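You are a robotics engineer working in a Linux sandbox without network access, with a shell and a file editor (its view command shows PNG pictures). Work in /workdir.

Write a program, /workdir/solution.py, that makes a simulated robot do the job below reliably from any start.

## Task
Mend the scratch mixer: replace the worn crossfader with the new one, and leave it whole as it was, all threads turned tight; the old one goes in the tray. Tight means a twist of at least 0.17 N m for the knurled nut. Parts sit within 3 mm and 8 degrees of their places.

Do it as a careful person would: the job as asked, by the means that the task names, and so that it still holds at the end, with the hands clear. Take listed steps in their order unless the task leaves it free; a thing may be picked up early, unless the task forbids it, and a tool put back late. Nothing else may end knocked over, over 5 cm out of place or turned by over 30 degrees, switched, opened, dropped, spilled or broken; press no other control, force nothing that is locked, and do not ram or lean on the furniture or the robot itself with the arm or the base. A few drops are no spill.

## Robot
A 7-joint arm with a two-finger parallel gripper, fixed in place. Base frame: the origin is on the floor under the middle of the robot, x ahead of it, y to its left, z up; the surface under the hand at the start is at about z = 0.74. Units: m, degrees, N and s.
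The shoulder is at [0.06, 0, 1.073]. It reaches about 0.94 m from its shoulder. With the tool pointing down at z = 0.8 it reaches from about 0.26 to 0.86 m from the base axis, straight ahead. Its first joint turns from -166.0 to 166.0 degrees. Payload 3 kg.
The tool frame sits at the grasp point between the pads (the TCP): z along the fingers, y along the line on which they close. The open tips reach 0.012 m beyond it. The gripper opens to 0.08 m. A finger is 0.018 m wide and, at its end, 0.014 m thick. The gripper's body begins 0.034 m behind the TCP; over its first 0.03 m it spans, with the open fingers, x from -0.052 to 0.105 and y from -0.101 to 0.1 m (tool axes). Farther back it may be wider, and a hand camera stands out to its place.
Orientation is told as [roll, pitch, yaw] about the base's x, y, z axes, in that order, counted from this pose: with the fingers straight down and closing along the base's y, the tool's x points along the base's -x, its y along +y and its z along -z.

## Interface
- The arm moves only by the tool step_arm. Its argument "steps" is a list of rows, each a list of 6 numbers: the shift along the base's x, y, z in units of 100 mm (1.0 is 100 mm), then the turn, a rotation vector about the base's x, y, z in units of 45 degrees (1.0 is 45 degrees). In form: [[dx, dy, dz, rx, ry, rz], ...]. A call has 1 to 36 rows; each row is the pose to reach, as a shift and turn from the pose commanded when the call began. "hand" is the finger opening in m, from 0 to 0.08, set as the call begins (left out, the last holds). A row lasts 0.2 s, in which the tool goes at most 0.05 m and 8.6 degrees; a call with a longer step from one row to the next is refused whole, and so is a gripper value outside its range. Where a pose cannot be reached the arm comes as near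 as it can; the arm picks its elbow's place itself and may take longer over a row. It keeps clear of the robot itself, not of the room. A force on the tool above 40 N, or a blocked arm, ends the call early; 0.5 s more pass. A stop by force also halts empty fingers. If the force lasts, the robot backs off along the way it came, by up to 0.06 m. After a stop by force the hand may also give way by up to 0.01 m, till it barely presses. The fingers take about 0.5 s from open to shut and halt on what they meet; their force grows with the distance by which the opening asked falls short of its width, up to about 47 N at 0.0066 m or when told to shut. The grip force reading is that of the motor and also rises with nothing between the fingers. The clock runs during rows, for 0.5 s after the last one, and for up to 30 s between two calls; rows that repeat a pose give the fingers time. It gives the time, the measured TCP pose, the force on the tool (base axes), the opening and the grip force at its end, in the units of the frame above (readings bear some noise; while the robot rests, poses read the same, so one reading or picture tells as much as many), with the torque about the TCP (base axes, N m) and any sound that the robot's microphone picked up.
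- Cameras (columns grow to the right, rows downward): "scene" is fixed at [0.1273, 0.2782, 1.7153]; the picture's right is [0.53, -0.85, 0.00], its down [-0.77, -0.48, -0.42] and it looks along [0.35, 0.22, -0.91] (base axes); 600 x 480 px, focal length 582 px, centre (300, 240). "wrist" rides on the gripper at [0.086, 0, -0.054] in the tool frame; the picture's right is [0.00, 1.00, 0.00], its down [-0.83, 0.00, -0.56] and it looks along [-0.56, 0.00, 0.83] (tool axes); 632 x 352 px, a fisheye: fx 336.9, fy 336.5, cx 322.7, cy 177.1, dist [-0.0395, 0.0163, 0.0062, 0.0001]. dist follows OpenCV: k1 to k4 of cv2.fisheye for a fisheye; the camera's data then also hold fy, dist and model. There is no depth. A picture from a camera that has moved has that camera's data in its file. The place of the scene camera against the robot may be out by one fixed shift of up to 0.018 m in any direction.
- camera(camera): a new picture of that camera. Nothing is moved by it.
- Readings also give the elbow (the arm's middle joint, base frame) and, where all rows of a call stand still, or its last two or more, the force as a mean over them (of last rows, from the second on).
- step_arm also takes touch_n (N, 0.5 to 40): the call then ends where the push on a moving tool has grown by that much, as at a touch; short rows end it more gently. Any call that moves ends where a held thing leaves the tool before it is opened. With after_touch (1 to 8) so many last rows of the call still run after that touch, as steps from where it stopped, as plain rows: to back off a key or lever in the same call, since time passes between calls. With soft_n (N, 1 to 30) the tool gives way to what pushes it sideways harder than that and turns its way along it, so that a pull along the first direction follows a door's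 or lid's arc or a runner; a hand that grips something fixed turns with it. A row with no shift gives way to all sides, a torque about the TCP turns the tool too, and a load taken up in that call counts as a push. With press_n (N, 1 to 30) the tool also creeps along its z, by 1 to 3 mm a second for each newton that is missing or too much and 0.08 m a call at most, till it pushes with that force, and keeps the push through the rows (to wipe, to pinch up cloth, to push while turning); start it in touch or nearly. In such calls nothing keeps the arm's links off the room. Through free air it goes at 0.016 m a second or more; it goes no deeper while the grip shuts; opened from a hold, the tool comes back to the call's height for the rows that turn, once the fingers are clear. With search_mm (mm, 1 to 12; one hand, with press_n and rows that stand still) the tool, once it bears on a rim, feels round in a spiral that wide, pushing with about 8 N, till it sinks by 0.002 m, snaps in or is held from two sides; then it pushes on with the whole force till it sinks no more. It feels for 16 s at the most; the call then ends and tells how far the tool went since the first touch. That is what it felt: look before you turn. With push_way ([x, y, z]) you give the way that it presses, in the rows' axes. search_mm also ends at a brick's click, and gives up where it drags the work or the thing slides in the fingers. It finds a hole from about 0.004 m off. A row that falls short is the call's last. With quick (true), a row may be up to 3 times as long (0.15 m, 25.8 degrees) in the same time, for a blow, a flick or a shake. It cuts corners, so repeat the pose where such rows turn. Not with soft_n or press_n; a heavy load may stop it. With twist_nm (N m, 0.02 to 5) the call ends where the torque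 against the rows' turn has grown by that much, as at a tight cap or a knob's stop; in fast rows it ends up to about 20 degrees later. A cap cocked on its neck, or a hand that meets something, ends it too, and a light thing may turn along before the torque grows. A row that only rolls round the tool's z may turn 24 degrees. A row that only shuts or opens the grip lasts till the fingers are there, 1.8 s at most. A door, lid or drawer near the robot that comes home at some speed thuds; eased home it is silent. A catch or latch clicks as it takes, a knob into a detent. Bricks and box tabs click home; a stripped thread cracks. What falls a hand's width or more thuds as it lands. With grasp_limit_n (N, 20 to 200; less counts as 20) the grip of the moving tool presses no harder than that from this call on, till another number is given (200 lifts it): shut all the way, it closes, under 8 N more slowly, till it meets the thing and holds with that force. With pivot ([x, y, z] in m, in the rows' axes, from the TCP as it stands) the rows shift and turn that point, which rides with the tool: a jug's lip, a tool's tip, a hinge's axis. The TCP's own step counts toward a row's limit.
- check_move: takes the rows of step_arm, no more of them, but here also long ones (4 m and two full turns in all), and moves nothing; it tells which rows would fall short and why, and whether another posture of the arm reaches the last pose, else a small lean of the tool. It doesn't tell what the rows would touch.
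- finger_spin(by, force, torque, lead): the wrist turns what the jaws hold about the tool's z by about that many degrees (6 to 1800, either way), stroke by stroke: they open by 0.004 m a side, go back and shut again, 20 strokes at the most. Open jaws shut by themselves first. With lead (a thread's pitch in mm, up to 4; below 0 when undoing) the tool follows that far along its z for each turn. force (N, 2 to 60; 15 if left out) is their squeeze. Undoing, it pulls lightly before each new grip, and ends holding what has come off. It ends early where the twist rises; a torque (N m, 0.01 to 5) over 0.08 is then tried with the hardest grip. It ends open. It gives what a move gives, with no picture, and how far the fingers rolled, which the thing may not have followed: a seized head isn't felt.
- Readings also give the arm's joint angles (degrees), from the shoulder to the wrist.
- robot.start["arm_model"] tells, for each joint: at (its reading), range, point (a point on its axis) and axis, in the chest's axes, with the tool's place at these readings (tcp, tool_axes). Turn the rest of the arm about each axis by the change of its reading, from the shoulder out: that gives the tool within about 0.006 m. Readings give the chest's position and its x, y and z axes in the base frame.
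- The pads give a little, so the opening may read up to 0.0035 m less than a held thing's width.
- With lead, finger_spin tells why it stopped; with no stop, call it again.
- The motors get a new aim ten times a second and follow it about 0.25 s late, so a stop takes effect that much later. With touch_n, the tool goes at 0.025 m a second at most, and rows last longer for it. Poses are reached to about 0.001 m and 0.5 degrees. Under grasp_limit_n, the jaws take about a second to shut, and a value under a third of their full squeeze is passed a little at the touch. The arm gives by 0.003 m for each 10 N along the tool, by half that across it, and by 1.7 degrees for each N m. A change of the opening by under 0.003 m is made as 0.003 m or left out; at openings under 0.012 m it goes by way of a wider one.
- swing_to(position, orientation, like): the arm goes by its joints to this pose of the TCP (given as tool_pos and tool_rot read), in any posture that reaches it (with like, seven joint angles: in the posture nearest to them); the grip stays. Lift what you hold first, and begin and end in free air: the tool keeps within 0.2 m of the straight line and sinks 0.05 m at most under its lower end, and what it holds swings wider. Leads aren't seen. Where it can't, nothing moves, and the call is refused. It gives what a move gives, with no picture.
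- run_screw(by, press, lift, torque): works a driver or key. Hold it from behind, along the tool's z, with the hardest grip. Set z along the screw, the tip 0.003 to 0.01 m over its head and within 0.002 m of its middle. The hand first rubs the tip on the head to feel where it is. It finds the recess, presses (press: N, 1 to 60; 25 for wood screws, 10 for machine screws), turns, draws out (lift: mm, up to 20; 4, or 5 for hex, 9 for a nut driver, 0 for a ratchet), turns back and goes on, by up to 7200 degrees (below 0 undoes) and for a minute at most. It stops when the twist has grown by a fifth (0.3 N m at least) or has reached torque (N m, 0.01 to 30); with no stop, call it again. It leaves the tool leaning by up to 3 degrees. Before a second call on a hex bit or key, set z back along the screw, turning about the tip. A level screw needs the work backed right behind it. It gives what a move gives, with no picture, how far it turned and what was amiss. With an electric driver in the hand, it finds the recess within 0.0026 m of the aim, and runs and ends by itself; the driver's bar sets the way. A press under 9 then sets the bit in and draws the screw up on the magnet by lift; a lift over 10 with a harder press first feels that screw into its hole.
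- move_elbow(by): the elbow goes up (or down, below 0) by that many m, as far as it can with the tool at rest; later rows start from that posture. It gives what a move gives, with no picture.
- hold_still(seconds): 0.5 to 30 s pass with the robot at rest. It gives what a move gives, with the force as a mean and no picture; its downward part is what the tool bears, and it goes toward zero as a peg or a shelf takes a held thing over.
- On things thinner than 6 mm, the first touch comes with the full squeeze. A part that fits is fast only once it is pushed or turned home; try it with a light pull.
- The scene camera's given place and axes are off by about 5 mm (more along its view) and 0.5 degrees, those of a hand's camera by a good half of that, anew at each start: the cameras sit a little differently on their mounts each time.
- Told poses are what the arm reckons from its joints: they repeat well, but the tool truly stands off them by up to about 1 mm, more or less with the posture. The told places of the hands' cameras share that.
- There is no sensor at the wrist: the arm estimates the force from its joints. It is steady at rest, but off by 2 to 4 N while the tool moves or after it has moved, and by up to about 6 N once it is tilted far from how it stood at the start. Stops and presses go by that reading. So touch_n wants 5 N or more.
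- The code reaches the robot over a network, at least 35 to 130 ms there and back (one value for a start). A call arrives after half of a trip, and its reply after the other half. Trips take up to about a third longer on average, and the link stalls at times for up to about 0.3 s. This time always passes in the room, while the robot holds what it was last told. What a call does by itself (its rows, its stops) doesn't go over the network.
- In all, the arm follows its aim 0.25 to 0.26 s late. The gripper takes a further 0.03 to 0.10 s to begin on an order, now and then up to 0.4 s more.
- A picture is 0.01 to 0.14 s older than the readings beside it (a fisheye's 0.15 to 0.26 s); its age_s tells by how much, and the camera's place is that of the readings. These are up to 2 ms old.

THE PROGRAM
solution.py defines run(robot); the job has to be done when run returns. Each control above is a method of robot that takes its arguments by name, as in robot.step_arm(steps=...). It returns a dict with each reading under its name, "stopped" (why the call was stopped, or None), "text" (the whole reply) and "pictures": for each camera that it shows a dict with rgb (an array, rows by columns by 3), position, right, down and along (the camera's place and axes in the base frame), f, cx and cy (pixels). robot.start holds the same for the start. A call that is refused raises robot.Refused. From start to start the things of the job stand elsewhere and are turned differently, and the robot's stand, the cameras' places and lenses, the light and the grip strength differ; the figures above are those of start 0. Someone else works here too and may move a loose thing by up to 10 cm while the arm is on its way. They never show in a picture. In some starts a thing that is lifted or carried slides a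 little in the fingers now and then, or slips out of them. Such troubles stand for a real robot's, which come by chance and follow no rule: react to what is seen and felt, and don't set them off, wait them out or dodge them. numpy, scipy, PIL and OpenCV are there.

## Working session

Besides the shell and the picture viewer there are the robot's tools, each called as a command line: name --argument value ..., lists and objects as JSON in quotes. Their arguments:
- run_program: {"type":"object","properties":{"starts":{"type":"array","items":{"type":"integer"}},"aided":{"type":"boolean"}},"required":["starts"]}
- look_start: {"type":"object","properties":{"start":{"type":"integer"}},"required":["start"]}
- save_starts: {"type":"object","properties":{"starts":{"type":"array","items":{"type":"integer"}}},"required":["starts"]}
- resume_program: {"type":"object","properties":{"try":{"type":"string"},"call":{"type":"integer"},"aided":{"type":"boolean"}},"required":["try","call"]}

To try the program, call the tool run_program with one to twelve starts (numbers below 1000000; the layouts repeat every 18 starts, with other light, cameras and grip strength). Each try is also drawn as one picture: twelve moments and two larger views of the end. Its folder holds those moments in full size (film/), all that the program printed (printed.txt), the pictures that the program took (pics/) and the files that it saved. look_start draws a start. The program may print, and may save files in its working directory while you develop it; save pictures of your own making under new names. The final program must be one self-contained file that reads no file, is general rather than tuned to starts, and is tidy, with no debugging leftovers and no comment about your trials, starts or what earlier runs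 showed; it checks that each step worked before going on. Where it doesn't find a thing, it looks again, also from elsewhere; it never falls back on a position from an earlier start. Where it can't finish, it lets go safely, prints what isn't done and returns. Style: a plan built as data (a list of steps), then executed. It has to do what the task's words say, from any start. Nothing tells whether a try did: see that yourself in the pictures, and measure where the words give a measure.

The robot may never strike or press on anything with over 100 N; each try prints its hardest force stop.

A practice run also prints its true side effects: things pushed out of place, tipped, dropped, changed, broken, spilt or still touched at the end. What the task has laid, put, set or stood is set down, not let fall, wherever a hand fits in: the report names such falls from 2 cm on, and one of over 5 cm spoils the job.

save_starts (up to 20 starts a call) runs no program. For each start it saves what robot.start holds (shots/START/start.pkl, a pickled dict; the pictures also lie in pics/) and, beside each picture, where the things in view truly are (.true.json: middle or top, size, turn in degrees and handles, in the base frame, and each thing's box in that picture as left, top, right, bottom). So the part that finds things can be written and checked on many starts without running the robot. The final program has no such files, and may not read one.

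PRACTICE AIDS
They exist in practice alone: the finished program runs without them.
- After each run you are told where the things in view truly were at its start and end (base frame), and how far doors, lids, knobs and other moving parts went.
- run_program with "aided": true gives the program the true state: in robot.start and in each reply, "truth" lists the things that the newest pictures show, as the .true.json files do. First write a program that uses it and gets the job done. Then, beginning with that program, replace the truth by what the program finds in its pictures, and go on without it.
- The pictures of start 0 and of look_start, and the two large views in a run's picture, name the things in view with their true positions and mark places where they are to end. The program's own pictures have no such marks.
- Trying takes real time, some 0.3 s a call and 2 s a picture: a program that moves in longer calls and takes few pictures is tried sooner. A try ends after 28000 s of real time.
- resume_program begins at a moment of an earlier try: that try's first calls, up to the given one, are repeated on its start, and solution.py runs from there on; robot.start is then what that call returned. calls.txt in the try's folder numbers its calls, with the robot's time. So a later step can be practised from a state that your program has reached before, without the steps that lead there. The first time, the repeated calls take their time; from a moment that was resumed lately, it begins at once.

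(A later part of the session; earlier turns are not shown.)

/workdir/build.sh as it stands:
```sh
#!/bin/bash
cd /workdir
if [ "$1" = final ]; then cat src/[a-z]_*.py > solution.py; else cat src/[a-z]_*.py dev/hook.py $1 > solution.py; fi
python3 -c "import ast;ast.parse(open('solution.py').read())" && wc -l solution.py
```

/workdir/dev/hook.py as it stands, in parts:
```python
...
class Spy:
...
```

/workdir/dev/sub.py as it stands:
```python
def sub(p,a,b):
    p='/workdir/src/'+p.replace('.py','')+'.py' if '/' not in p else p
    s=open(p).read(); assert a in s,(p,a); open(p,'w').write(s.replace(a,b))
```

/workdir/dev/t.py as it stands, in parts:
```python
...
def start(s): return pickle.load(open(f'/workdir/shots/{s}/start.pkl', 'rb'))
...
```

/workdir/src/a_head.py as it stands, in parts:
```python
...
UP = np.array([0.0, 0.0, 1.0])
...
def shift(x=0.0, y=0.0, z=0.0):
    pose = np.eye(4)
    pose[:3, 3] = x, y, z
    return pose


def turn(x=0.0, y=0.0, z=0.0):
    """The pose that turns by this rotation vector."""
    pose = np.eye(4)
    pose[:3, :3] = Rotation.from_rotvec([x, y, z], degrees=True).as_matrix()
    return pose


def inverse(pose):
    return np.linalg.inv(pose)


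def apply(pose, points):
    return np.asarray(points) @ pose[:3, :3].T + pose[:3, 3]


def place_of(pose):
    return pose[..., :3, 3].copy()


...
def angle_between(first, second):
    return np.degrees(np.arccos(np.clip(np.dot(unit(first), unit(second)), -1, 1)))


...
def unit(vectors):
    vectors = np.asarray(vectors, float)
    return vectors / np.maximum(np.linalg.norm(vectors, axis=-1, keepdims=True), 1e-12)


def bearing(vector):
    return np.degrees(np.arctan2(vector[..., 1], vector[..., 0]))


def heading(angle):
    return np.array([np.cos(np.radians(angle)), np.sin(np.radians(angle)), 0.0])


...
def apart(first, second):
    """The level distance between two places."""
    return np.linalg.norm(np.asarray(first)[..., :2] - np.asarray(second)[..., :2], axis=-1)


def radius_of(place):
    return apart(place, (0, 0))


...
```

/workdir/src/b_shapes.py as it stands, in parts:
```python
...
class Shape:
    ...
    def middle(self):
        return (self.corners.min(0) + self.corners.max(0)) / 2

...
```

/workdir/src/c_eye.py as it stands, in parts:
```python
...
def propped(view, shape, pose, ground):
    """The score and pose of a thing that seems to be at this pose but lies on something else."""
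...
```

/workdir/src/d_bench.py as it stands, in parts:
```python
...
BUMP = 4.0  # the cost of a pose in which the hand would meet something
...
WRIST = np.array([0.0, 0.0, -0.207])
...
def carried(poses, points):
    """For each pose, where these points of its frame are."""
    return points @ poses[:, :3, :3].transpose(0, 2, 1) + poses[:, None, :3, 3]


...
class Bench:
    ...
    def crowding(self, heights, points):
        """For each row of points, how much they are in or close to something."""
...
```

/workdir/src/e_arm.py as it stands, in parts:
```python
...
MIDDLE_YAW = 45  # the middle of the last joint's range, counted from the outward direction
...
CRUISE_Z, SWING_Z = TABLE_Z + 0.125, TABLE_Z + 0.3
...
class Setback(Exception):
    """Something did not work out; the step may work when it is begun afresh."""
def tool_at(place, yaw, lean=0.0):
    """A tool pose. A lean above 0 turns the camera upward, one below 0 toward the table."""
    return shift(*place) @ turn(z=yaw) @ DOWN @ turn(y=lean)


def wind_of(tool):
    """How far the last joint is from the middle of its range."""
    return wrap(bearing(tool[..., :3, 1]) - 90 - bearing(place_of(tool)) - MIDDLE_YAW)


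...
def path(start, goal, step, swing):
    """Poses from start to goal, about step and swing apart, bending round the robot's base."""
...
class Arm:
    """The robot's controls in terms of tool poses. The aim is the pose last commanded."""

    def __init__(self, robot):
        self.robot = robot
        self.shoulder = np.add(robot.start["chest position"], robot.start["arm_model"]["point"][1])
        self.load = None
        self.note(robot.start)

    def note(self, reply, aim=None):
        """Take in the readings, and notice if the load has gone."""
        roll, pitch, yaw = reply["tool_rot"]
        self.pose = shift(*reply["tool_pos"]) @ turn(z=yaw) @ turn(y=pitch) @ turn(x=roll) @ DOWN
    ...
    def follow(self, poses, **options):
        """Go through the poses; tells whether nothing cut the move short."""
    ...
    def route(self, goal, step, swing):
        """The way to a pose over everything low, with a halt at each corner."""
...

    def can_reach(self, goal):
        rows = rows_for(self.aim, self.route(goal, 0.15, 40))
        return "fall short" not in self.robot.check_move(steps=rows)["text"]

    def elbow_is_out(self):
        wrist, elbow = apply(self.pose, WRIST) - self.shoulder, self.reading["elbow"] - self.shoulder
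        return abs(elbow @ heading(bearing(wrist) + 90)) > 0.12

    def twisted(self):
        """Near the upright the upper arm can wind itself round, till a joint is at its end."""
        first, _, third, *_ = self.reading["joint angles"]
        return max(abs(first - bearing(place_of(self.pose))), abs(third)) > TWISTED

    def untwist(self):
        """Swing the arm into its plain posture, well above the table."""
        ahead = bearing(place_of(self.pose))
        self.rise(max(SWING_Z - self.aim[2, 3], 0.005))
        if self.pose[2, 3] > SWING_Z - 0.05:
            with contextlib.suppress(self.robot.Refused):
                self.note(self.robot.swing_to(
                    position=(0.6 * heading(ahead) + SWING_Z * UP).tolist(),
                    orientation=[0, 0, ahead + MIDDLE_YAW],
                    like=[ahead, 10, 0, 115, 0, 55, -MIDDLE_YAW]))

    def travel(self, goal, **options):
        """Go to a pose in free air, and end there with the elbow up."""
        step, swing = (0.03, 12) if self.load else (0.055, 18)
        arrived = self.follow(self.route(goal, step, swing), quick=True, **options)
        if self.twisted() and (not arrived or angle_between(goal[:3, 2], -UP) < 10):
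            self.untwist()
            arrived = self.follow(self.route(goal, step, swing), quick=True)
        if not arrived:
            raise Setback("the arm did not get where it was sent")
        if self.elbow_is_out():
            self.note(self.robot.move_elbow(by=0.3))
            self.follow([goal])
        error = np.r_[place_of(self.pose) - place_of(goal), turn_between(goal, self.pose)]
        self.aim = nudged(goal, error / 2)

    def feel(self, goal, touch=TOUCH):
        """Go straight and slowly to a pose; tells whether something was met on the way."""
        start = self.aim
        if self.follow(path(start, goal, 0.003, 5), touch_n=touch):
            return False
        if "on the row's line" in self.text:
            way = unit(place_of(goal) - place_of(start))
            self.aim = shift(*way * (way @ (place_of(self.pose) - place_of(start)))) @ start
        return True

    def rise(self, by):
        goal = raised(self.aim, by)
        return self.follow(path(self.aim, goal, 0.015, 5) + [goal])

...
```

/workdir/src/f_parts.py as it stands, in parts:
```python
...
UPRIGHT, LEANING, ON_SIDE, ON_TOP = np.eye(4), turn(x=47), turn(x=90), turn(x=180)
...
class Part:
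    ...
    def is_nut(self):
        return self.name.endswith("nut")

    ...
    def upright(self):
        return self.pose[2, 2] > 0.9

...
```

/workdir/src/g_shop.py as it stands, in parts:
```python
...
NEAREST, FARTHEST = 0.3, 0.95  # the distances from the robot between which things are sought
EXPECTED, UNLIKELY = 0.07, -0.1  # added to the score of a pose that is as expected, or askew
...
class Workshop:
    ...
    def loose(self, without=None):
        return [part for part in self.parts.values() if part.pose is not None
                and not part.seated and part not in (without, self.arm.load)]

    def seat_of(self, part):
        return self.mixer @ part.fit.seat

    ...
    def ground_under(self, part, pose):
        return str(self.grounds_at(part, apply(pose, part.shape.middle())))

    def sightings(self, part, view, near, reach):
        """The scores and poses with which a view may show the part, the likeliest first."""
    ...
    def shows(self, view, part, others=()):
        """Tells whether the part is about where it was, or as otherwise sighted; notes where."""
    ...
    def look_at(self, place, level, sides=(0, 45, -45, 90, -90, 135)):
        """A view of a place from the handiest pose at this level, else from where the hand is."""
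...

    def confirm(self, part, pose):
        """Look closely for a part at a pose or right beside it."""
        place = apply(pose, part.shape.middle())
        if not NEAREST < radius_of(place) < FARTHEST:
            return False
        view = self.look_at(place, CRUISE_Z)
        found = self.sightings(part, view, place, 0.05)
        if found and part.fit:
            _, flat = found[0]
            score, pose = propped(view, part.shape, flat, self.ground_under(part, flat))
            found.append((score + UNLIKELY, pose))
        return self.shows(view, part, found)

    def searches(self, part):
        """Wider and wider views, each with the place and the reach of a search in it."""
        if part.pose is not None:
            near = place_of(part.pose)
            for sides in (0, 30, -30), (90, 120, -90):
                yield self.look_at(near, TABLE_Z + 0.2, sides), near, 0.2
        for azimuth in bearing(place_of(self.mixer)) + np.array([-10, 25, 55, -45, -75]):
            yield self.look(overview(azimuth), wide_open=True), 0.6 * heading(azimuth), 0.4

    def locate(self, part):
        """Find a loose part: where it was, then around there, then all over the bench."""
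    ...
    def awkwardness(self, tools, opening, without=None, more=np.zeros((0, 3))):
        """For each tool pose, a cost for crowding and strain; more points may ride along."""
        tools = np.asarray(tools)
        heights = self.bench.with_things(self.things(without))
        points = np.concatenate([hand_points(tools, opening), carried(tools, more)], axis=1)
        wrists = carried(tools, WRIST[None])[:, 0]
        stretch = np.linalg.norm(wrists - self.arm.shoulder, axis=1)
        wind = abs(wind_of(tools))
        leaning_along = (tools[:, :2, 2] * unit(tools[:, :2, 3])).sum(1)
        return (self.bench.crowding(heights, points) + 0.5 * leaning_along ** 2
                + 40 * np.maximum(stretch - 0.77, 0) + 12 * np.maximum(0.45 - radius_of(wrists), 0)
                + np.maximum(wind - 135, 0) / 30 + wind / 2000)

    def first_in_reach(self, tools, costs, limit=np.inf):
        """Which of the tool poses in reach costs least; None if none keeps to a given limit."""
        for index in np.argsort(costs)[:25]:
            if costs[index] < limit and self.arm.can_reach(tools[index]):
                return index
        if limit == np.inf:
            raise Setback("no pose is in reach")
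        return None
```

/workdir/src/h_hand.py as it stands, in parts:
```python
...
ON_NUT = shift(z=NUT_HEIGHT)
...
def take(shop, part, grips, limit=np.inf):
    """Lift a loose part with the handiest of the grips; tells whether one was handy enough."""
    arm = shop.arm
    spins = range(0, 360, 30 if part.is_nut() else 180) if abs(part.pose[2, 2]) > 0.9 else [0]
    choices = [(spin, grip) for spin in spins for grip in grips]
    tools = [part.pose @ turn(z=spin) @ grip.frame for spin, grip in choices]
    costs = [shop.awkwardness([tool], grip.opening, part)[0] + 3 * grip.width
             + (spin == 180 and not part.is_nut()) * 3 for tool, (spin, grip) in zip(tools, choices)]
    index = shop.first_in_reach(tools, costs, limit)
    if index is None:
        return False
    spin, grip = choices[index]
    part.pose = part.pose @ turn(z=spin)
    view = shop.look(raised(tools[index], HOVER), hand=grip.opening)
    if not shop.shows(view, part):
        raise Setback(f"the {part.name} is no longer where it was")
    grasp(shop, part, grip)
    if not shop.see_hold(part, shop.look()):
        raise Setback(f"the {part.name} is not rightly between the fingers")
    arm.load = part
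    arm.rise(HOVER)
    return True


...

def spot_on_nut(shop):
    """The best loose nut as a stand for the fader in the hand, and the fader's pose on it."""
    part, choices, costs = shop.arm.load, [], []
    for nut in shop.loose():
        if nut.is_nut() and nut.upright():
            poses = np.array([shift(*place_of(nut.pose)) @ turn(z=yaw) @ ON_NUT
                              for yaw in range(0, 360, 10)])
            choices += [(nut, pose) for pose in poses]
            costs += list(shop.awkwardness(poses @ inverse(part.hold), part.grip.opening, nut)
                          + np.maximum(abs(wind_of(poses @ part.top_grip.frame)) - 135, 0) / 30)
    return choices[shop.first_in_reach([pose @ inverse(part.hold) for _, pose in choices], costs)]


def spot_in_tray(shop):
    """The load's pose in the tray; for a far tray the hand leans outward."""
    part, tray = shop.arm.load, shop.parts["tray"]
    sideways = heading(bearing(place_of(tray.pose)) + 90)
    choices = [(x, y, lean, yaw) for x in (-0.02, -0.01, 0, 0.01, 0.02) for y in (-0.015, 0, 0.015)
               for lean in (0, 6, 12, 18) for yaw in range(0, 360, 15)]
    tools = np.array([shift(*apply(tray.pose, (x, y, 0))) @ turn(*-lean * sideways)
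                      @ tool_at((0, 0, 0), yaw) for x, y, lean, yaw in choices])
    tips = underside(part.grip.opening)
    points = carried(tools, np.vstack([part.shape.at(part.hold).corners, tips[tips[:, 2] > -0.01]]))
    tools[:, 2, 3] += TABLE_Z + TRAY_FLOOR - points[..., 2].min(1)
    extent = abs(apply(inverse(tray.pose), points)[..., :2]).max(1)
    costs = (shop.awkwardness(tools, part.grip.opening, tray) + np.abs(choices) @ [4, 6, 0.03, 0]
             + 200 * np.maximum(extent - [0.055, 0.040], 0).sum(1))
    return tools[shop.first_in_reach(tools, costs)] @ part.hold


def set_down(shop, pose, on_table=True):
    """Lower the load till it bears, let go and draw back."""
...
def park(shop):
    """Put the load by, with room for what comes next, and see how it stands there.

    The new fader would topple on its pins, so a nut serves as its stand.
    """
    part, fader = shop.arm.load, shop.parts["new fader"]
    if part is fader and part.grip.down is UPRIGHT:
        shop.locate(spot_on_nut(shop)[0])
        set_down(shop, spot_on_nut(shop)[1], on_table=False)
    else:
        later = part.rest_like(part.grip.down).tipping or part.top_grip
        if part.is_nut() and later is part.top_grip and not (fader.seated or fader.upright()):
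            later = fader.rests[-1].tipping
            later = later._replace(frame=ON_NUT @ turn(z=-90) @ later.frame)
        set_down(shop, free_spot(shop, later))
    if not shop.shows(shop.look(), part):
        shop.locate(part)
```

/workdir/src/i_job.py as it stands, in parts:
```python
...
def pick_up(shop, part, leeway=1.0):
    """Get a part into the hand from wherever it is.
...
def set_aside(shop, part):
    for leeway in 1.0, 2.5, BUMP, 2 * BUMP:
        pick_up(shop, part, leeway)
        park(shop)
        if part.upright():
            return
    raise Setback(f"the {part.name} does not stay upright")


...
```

```bash
cd /workdir; python3 - <<'E'
exec(open('dev/sub.py').read())
s=open('src/e_arm.py').read()
a=s.index('    def untwist(self):'); b=s.index('        error = np.r_[place_of(self.pose)')
s=s[:a]+'''    def untwist(self):
        """Swing the arm into its plain posture, well above the table."""
        ahead = bearing(place_of(self.pose))
        self.rise(max(SWING_Z - self.aim[2, 3], 0.005))
        self.follow(path(self.aim, tool_at(0.6 * heading(ahead) + SWING_Z * UP, ahead + MIDDLE_YAW),
                         0.03, 8))
        if self.pose[2, 3] > SWING_Z - 0.05:
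            with contextlib.suppress(self.robot.Refused):
                self.note(self.robot.swing_to(
                    position=self.reading["tool_pos"], orientation=self.reading["tool_rot"],
                    like=[ahead, 10, 0, 115, 0, 55, -MIDDLE_YAW]))

    def head_for(self, goal, **options):
        step, swing = (0.03, 12) if self.load else (0.055, 18)
        arrived = self.follow(self.route(goal, step, swing), quick=True, **options)
        if self.reading["stopped"]:
            self.shunned.append(goal)
            raise Setback("the arm was stopped on its way")
        return arrived

    def travel(self, goal, **options):
        """Go to a pose in free air, and end there with the elbow up."""
        arrived = self.head_for(goal, **options)
        if self.elbow_is_out():
            self.note(self.robot.move_elbow(by=0.3))
            arrived = self.head_for(goal)
        if self.twisted() and (not arrived or angle_between(goal[:3, 2], -UP) < 10):
            self.untwist()
            arrived = self.head_for(goal)
        if not arrived:
            self.shunned.append(goal)
            raise Setback("the arm did not get where it was sent")
'''+s[b:]
open('src/e_arm.py','w').write(s)
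sub('e_arm','''        self.load = None
        self.note(robot.start)''','''        self.load, self.shunned = None, []
        self.note(robot.start)''')
sub('e_arm','''    """The robot's controls in terms of tool poses. The aim is the pose last commanded."""''','''    """The robot's controls in terms of tool poses.

    The aim is the pose last commanded; shunned are poses that have proved useless.
    """''')
sub('e_arm','''        if "on the row's line" in self.text:
''','''        if "out of reach" in self.text:
            self.shunned.append(goal)
        elif "on the row's line" in self.text:
''')
s=open('src/g_shop.py').read()
a=s.index('        wrists = carried(tools, WRIST'); b=s.index('    def first_in_reach')
s=s[:a]+'''        return self.bench.crowding(heights, points) + self.arm.strain(tools)

'''+s[b:]
open('src/g_shop.py','w').write(s)
sub('e_arm','''    def can_reach(self, goal):''','''    def strain(self, tools):
        """For each tool pose, a cost for being near the joints' ends or like a shunned pose."""
        places, wrists = place_of(tools), carried(tools, WRIST[None])[:, 0]
        outward = (tools[:, :2, 2] * unit(places[:, :2])).sum(1)
        bend = 80 * (radius_of(wrists) - 0.31) - np.degrees(np.arcsin(outward))
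        wind = abs(wind_of(tools))
        excesses = [40 * (np.linalg.norm(wrists - self.shoulder, axis=1) - 0.77),
                    12 * (0.45 - radius_of(wrists)), -bend / 12, (wind - 135) / 30]
        shunned = sum((apart(places, place_of(pose)) < 0.03)
                      & ((tools[:, :3, :3] * pose[:3, :3]).sum((1, 2)) > 2.8)
                      for pose in self.shunned)
        return np.maximum(excesses, 0).sum(0) + 0.5 * outward ** 2 + wind / 2000 + 2 * shunned

    def can_reach(self, goal):''')
s=open('src/g_shop.py').read()
a=s.index('    def confirm(self'); b=s.index('    def searches(self')
s=s[:a]+'''    def confirm(self, part, pose):
        """Look closely for a part at a pose or right beside it; in doubt, from a second side."""
        place = apply(pose, part.shape.middle())
        for _ in range(2 if NEAREST < radius_of(place) < FARTHEST else 0):
            view = self.look_at(place, CRUISE_Z)
            found = self.sightings(part, view, place, 0.05)
            if found and part.fit:
                _, flat = found[0]
                score, pose = propped(view, part.shape, flat, self.ground_under(part, flat))
                found.append((score + UNLIKELY, pose))
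            if self.shows(view, part, found):
                return True
            if all(score < 0.8 * part.sure for score, _ in found):
                break
            self.arm.shunned.append(self.arm.aim)
        return False

'''+s[b:]
open('src/g_shop.py','w').write(s)
sub('h_hand','''    if index is None:
        return False
''','''    if index is None:
        arm.shunned += tools
        return False
''')
s=open('src/h_hand.py').read()
a=s.index('def spot_on_nut'); b=s.index('def spot_in_tray')
s=s[:a]+'''def spot_on_nut(shop, nuts):
    """The best of the nuts as a stand for the fader in the hand, and the fader's pose on it."""
    part, choices, costs = shop.arm.load, [], []
    for nut in nuts:
        poses = np.array([shift(*place_of(nut.pose)) @ turn(z=yaw) @ ON_NUT
                          for yaw in range(0, 360, 10)])
        choices += [(nut, pose) for pose in poses]
        costs += list(shop.awkwardness(poses @ inverse(part.hold), part.grip.opening, nut)
                      + shop.arm.strain(poses @ part.top_grip.frame))
    return choices[shop.first_in_reach([pose @ inverse(part.hold) for _, pose in choices], costs)]


'''+s[b:]
s=s.replace('''    if part is fader and part.grip.down is UPRIGHT:
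        shop.locate(spot_on_nut(shop)[0])
        set_down(shop, spot_on_nut(shop)[1], on_table=False)
''','''    if part is fader and part.grip.down is UPRIGHT and shop.stands():
        nut, _ = spot_on_nut(shop, shop.stands())
        shop.locate(nut)
        if not nut.upright():
            raise Setback(f"the {nut.name} is no use as a stand")
        set_down(shop, spot_on_nut(shop, [nut])[1], on_table=False)
''')
open('src/h_hand.py','w').write(s)
sub('g_shop','''    def seat_of(self, part):''','''    def stands(self):
        return [part for part in self.loose() if part.is_nut() and part.upright()]

    def seat_of(self, part):''')
sub('i_job','''    for leeway in 1.0, 2.5, BUMP, 2 * BUMP:
        pick_up(shop, part, leeway)
''','''    for leeway in 1.0, 2.5, BUMP, 2 * BUMP:
        if part.name == "new fader" and shop.arm.load is not part and not shop.stands():
            set_aside(shop, shop.parts["right nut"])
        pick_up(shop, part, leeway)
''')
E
grep -n "def pick_up" -A18 src/i_job.py
```

```text
105:def pick_up(shop, part, leeway=1.0):
106-    """Get a part into the hand from wherever it is.
107-
108-    One that lies is taken so as to tip it, unless that is more awkward than the leeway.
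109-    """
110-    if shop.arm.load is part:
111-        return
112-    if not part.seated:
113-        shop.locate(part)
114-    if part.seated:
115-        unseat(shop, part)
116-        return
117-    rest = part.rest_like(part.pose)
118-    if not (rest.tipping and take(shop, part, [rest.tipping], leeway)):
119-        take(shop, part, rest.grips)
120-
121-
122-def set_aside(shop, part):
123-    for leeway in 1.0, 2.5, BUMP, 2 * BUMP:
```

```bash
cd /workdir; cat > dev/twist.py <<'E'

def run(robot):
    robot.start.setdefault("arm_model", {"point": [[0.06,0,0]]*2})
    arm = Arm(Spy(robot))
    print(robot.start["joint angles"])
    arm.travel(tool_at((*place_of(arm.aim)[:2], 0.87), bearing(place_of(arm.aim)) + 45))
    print(open('log.txt').read())
E
./build.sh dev/twist.py
```

```text
1695 solution.py
```

resume_program --try "024_start18" --call 125

```text
start 18: the program ran to its end; ended at 226 s after 7 calls; force stops 0; side effects: none; picture: runs/031_start18/film.png
truly, at the start (base frame, m): scratch mixer middle [0.443, 0.406, 0.781], turned -101.0 degrees; fader cover middle [0.369, 0.42, 0.804], turned -101.0 degrees; fader cap middle [0.369, 0.42, 0.824], turned -101.0 degrees; new crossfader middle [0.658, 0.228, 0.751], turned 13.0 degrees; knurled nut middle [0.378, 0.47, 0.82], turned -101.0 degrees; knurled nut middle [0.359, 0.37, 0.82], turned -101.0 degrees; worn crossfader middle [0.369, 0.42, 0.805], turned -101.0 degrees; scrap tray top [0.471, 0.618, 0.744], turned -100.0 degrees; scratch mixer channel two gain knob middle [0.512, 0.328, 0.803], turned to 0.0 degrees (shut -140.0, open 140.0); scratch mixer channel two fader middle [0.465, 0.361, 0.801], slid to 0.036 (shut 0.0, open 0.045); scratch mixer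 channel one fader middle [0.48, 0.44, 0.801], slid to 0.036 (shut 0.0, open 0.045); spare part holder middle [0.485, 0.21, 0.747], turned -90.0 degrees; scratch mixer channel one gain knob middle [0.536, 0.454, 0.803], turned to 0.0 degrees (shut -140.0, open 140.0); speaker driver middle [0.435, -0.01, 0.748], turned -90.0 degrees; grille cap middle [0.53, -0.01, 0.75], turned -90.0 degrees
truly, at the end (base frame, m): scratch mixer middle [0.443, 0.407, 0.781], turned -101.0 degrees; fader cover middle [0.369, 0.421, 0.804], turned -101.0 degrees; fader cap middle [0.374, 0.211, 0.749], turned -30.0 degrees; new crossfader middle [0.375, 0.149, 0.765], turned -160.0 degrees; knurled nut middle [0.378, 0.471, 0.82], turned -101.0 degrees; knurled nut middle [0.374, 0.151, 0.748], turned -122.0 degrees; worn crossfader middle [0.369, 0.421, 0.805], turned -101.0 degrees; scrap tray top [0.471, 0.618, 0.744], turned -100.0 degrees; scratch mixer channel one fader middle [0.48, 0.44, 0.801], slid to 0.036 (shut 0.0, open 0.045); scratch mixer channel two fader middle [0.465, 0.362, 0.801], slid to 0.036 (shut 0.0, open 0.045); scratch mixer channel one gain knob middle [0.536, 0.454, 0.803], turned to 0.0 degrees (shut -140.0, open 140.0); scratch mixer channel two gain knob middle [0.512, 0.328, 0.803], turned to 0.0 degrees (shut -140.0, open 140.0); tray middle [0.471, 0.618, 0.752], turned -100.0 degrees; spare part holder middle [0.485, 0.21, 0.747], turned -90.0 degrees
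truly, parts that move: scratch mixer channel two gain knob turns from -140 (shut) to 140 (open) degrees: 0 at the start, 0 to 0 on the way, 0 at the end; scratch mixer channel two fader slides from 0 (shut) to 45 (open) mm: 36 at the start, 36 to 36 on the way, 36 at the end; scratch mixer channel one fader slides from 0 (shut) to 45 (open) mm: 36 at the start, 36 to 36 on the way, 36 at the end; scratch mixer channel one gain knob turns from -140 (shut) to 140 (open) degrees: 0 at the start, 0 to 0 on the way, 0 at the end
[163.6, -86.2, -91.4, 117.0, -87.3, 86.9, 22.1]
untwist 3 [163.8, -87.0, -90.8, 116.8, -87.6, 88.1, 4.2]
[  1  214.3]    x2  [381.9, 469.0, 869.1] [0.0, -0.1, 88.8] F [-1.1, -1.8, -0.1] gap 80.1 J 163 -85 -91 117 -87 86 11 out of reach, approached as far as the arm can: row 1 (row 1: joint 1 at its end (1 is at the shoulder); short by 0.003 m and 7.0 degrees)
[  1  214.3] ELBOW OUT
[  2  215.2]    move_elbow {'by': 0.3} [381.8, 469.0, 869.1] [0.0, -0.1, 88.6] F [-1.1, -1.8, 0.0] gap 80.1 J 163 -85 -91 117 -87 86 11 out of reach, approached as far as the arm can: row 1
[  3  216.1]    x2  [380.9, 469.2, 870.4] [0.1, 0.1, 96.3] F [-1.4, -1.5, -0.7] gap 80.1 J 163 -87 -90 116 -87 88 4 
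[  3  216.1] UNTWIST [163.8, -87.0, -90.8, 116.8, -87.6, 88.1, 4.2]
[  4  219.3]    x13  [380.5, 469.1, 1040.0] [0.1, 0.1, 96.3] F [-1.9, -1.7, -0.7] gap 80.1 J 163 -71 -78 111 -68 93 1 
[  5  220.1]    x1  [378.1, 465.6, 1040.4] [0.1, 0.1, 96.2] F [0.0, -0.7, 0.2] gap 80.1 J 162 -71 -77 111 -67 93 1 
[  6  224.0]    swing_to {'position': [0.3781, 0.4656, 1.0404], 'orientation': [0.1, 0.1, 96.2], 'like': [np.float64(50.93005478481432), 10, 0, 115, 0, 55, -45]} [379.0, 465.7, 1040.4] [0.2, 0.0, 96.3] F [-2.1, -1.5, 0.9] gap 80.1 J 51 4 3 117 0 58 -40 
[  7  225.5]    x5  [380.0, 468.9, 869.5] [-0.4, 0.1, 95.8] F [-2.4, -1.8, 1.7] gap 80.1 J 51 20 4 123 -3 35 -37
```

resume_program --try "027_start34" --call 390

```text
start 34: the program ran to its end; ended at 675 s after 7 calls; force stops 0; side effects: fader nut1 is still touched; picture: runs/032_start34/film.png
truly, at the start (base frame, m): scratch mixer middle [0.531, 0.298, 0.781], turned -89.0 degrees; fader cover middle [0.455, 0.298, 0.804], turned -89.0 degrees; fader cap middle [0.455, 0.298, 0.824], turned -89.0 degrees; new crossfader middle [0.49, 0.023, 0.751], turned 180.0 degrees; knurled nut middle [0.455, 0.348, 0.82], turned -89.0 degrees; knurled nut middle [0.456, 0.247, 0.82], turned -89.0 degrees; worn crossfader middle [0.455, 0.298, 0.805], turned -89.0 degrees; scrap tray top [0.48, 0.522, 0.744], turned -90.0 degrees; tray middle [0.48, 0.522, 0.752], turned -90.0 degrees; scratch mixer channel one fader middle [0.56, 0.339, 0.801], slid to 0.036 (shut 0.0, open 0.045)
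truly, at the end (base frame, m): scratch mixer middle [0.529, 0.298, 0.781], turned -89.0 degrees; fader cover middle [0.453, 0.297, 0.804], turned -89.0 degrees; fader cap middle [0.406, 0.04, 0.749], turned -15.0 degrees; new crossfader middle [0.453, 0.297, 0.805], turned -89.0 degrees; knurled nut middle [0.452, 0.347, 0.82], turned -166.0 degrees; knurled nut middle [0.467, 0.044, 0.86], turned 21.0 degrees; worn crossfader middle [0.485, 0.519, 0.764], turned -135.0 degrees; scrap tray top [0.48, 0.522, 0.744], turned -90.0 degrees; spare part holder middle [0.585, 0.11, 0.747], turned -90.0 degrees; speaker driver middle [0.535, -0.11, 0.748], turned -90.0 degrees; scratch mixer channel two fader middle [0.559, 0.258, 0.801], slid to 0.036 (shut 0.0, open 0.045); grille cap middle [0.63, -0.11, 0.75], turned -90.0 degrees; scratch mixer channel two gain knob middle [0.612, 0.235, 0.803], turned to 0.0 degrees (shut -140.0, open 140.0); felt ring middle [0.535, -0.19, 0.749], turned -90.0 degrees; scratch mixer channel one fader middle [0.558, 0.338, 0.801], slid to 0.036 (shut 0.0, open 0.045); ear pad middle [0.725, -0.115, 0.749], turned -90.0 degrees
truly, parts that move: scratch mixer channel one fader slides from 0 (shut) to 45 (open) mm: 36 at the start, 36 to 36 on the way, 36 at the end; scratch mixer channel two fader slides from 0 (shut) to 45 (open) mm: 36 at the start, 36 to 36 on the way, 36 at the end; scratch mixer channel one gain knob turns from -140 (shut) to 140 (open) degrees: 0 at the start, 0 to 0 on the way, 0 at the end; scratch mixer channel two gain knob turns from -140 (shut) to 140 (open) degrees: 0 at the start, 0 to 0 on the way, 0 at the end
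[116.5, 31.6, -130.0, 143.3, 55.7, 82.1, -131.0]
untwist 3 [99.9, 8.1, -90.9, 155.0, 18.5, 26.2, -57.5]
[  1  661.8]    x6  [463.6, 38.9, 870.6] [0.0, 0.0, 49.9] F [1.7, -0.2, 1.9] gap 23.7 J 100 43 -86 149 64 49 -88 
[  1  661.8] ELBOW OUT
[  2  663.5]    move_elbow {'by': 0.3} [463.8, 39.1, 870.7] [-0.1, 0.0, 49.9] F [1.8, -1.1, 2.9] gap 23.7 J 100 8 -91 154 18 26 -57 out of reach, approached as far as the arm can: row 1
[  3  664.5]    x2  [462.9, 38.9, 869.4] [-0.1, 0.0, 49.9] F [2.4, -0.4, 2.9] gap 23.7 J 99 8 -90 155 18 26 -57 
[  3  664.5] UNTWIST [99.9, 8.1, -90.9, 155.0, 18.5, 26.2, -57.5]
[  4  667.6]    x13  [463.0, 38.3, 1039.6] [-0.1, 0.0, 49.9] F [1.0, -1.5, 0.2] gap 23.7 J 131 36 -129 145 30 62 -68 
[  5  669.3]    x5  [597.9, 50.0, 1039.6] [-0.2, 0.0, 49.8] F [1.4, -2.3, 1.3] gap 23.7 J 104 -3 -98 122 -4 56 -41 
[  6  672.9]    swing_to {'position': [0.5979, 0.05, 1.0396], 'orientation': [-0.2, 0.0, 49.8], 'like': [np.float64(4.803589042906965), 10, 0, 115, 0, 55, -45]} [598.1, 49.5, 1040.1] [-0.3, 0.1, 49.9] F [1.9, -0.9, 2.9] gap 23.7 J 49 0 -44 122 0 56 -44 
[  7  674.6]    x5  [462.6, 38.6, 870.3] [-0.1, -0.1, 49.9] F [1.8, -3.5, 1.4] gap 23.7 J 47 0 -42 155 -1 24 -43
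```

```bash
cd /workdir && cat build.sh && ls src dev && wc -l src/*
```

```text
#!/bin/bash
cd /workdir
if [ "$1" = final ]; then cat src/[a-z]_*.py > solution.py; else cat src/[a-z]_*.py dev/hook.py $1 > solution.py; fi
python3 -c "import ast;ast.parse(open('solution.py').read())" && wc -l solution.py
dev:
cal0.npy
cals.pkl
conf.py
e1.py
e10.py
e11.py
e12.py
e13.py
e2.py
e3.py
e4.py
e5.py
e6.py
e7.py
e8.py
e9.py
exp_torque.py
hook.py
inject.py
lg.sh
lib.py
maptest.py
meas.py
show.py
sub.py
t.py
trims.pkl
twist.py
vis.py

src:
a_head.py
b_shapes.py
c_eye.py
d_bench.py
e_arm.py
f_parts.py
g_shop.py
h_hand.py
i_job.py
  101 src/a_head.py
  150 src/b_shapes.py
  321 src/c_eye.py
  103 src/d_bench.py
  204 src/e_arm.py
  102 src/f_parts.py
  268 src/g_shop.py
  152 src/h_hand.py
  215 src/i_job.py
 1616 total
```

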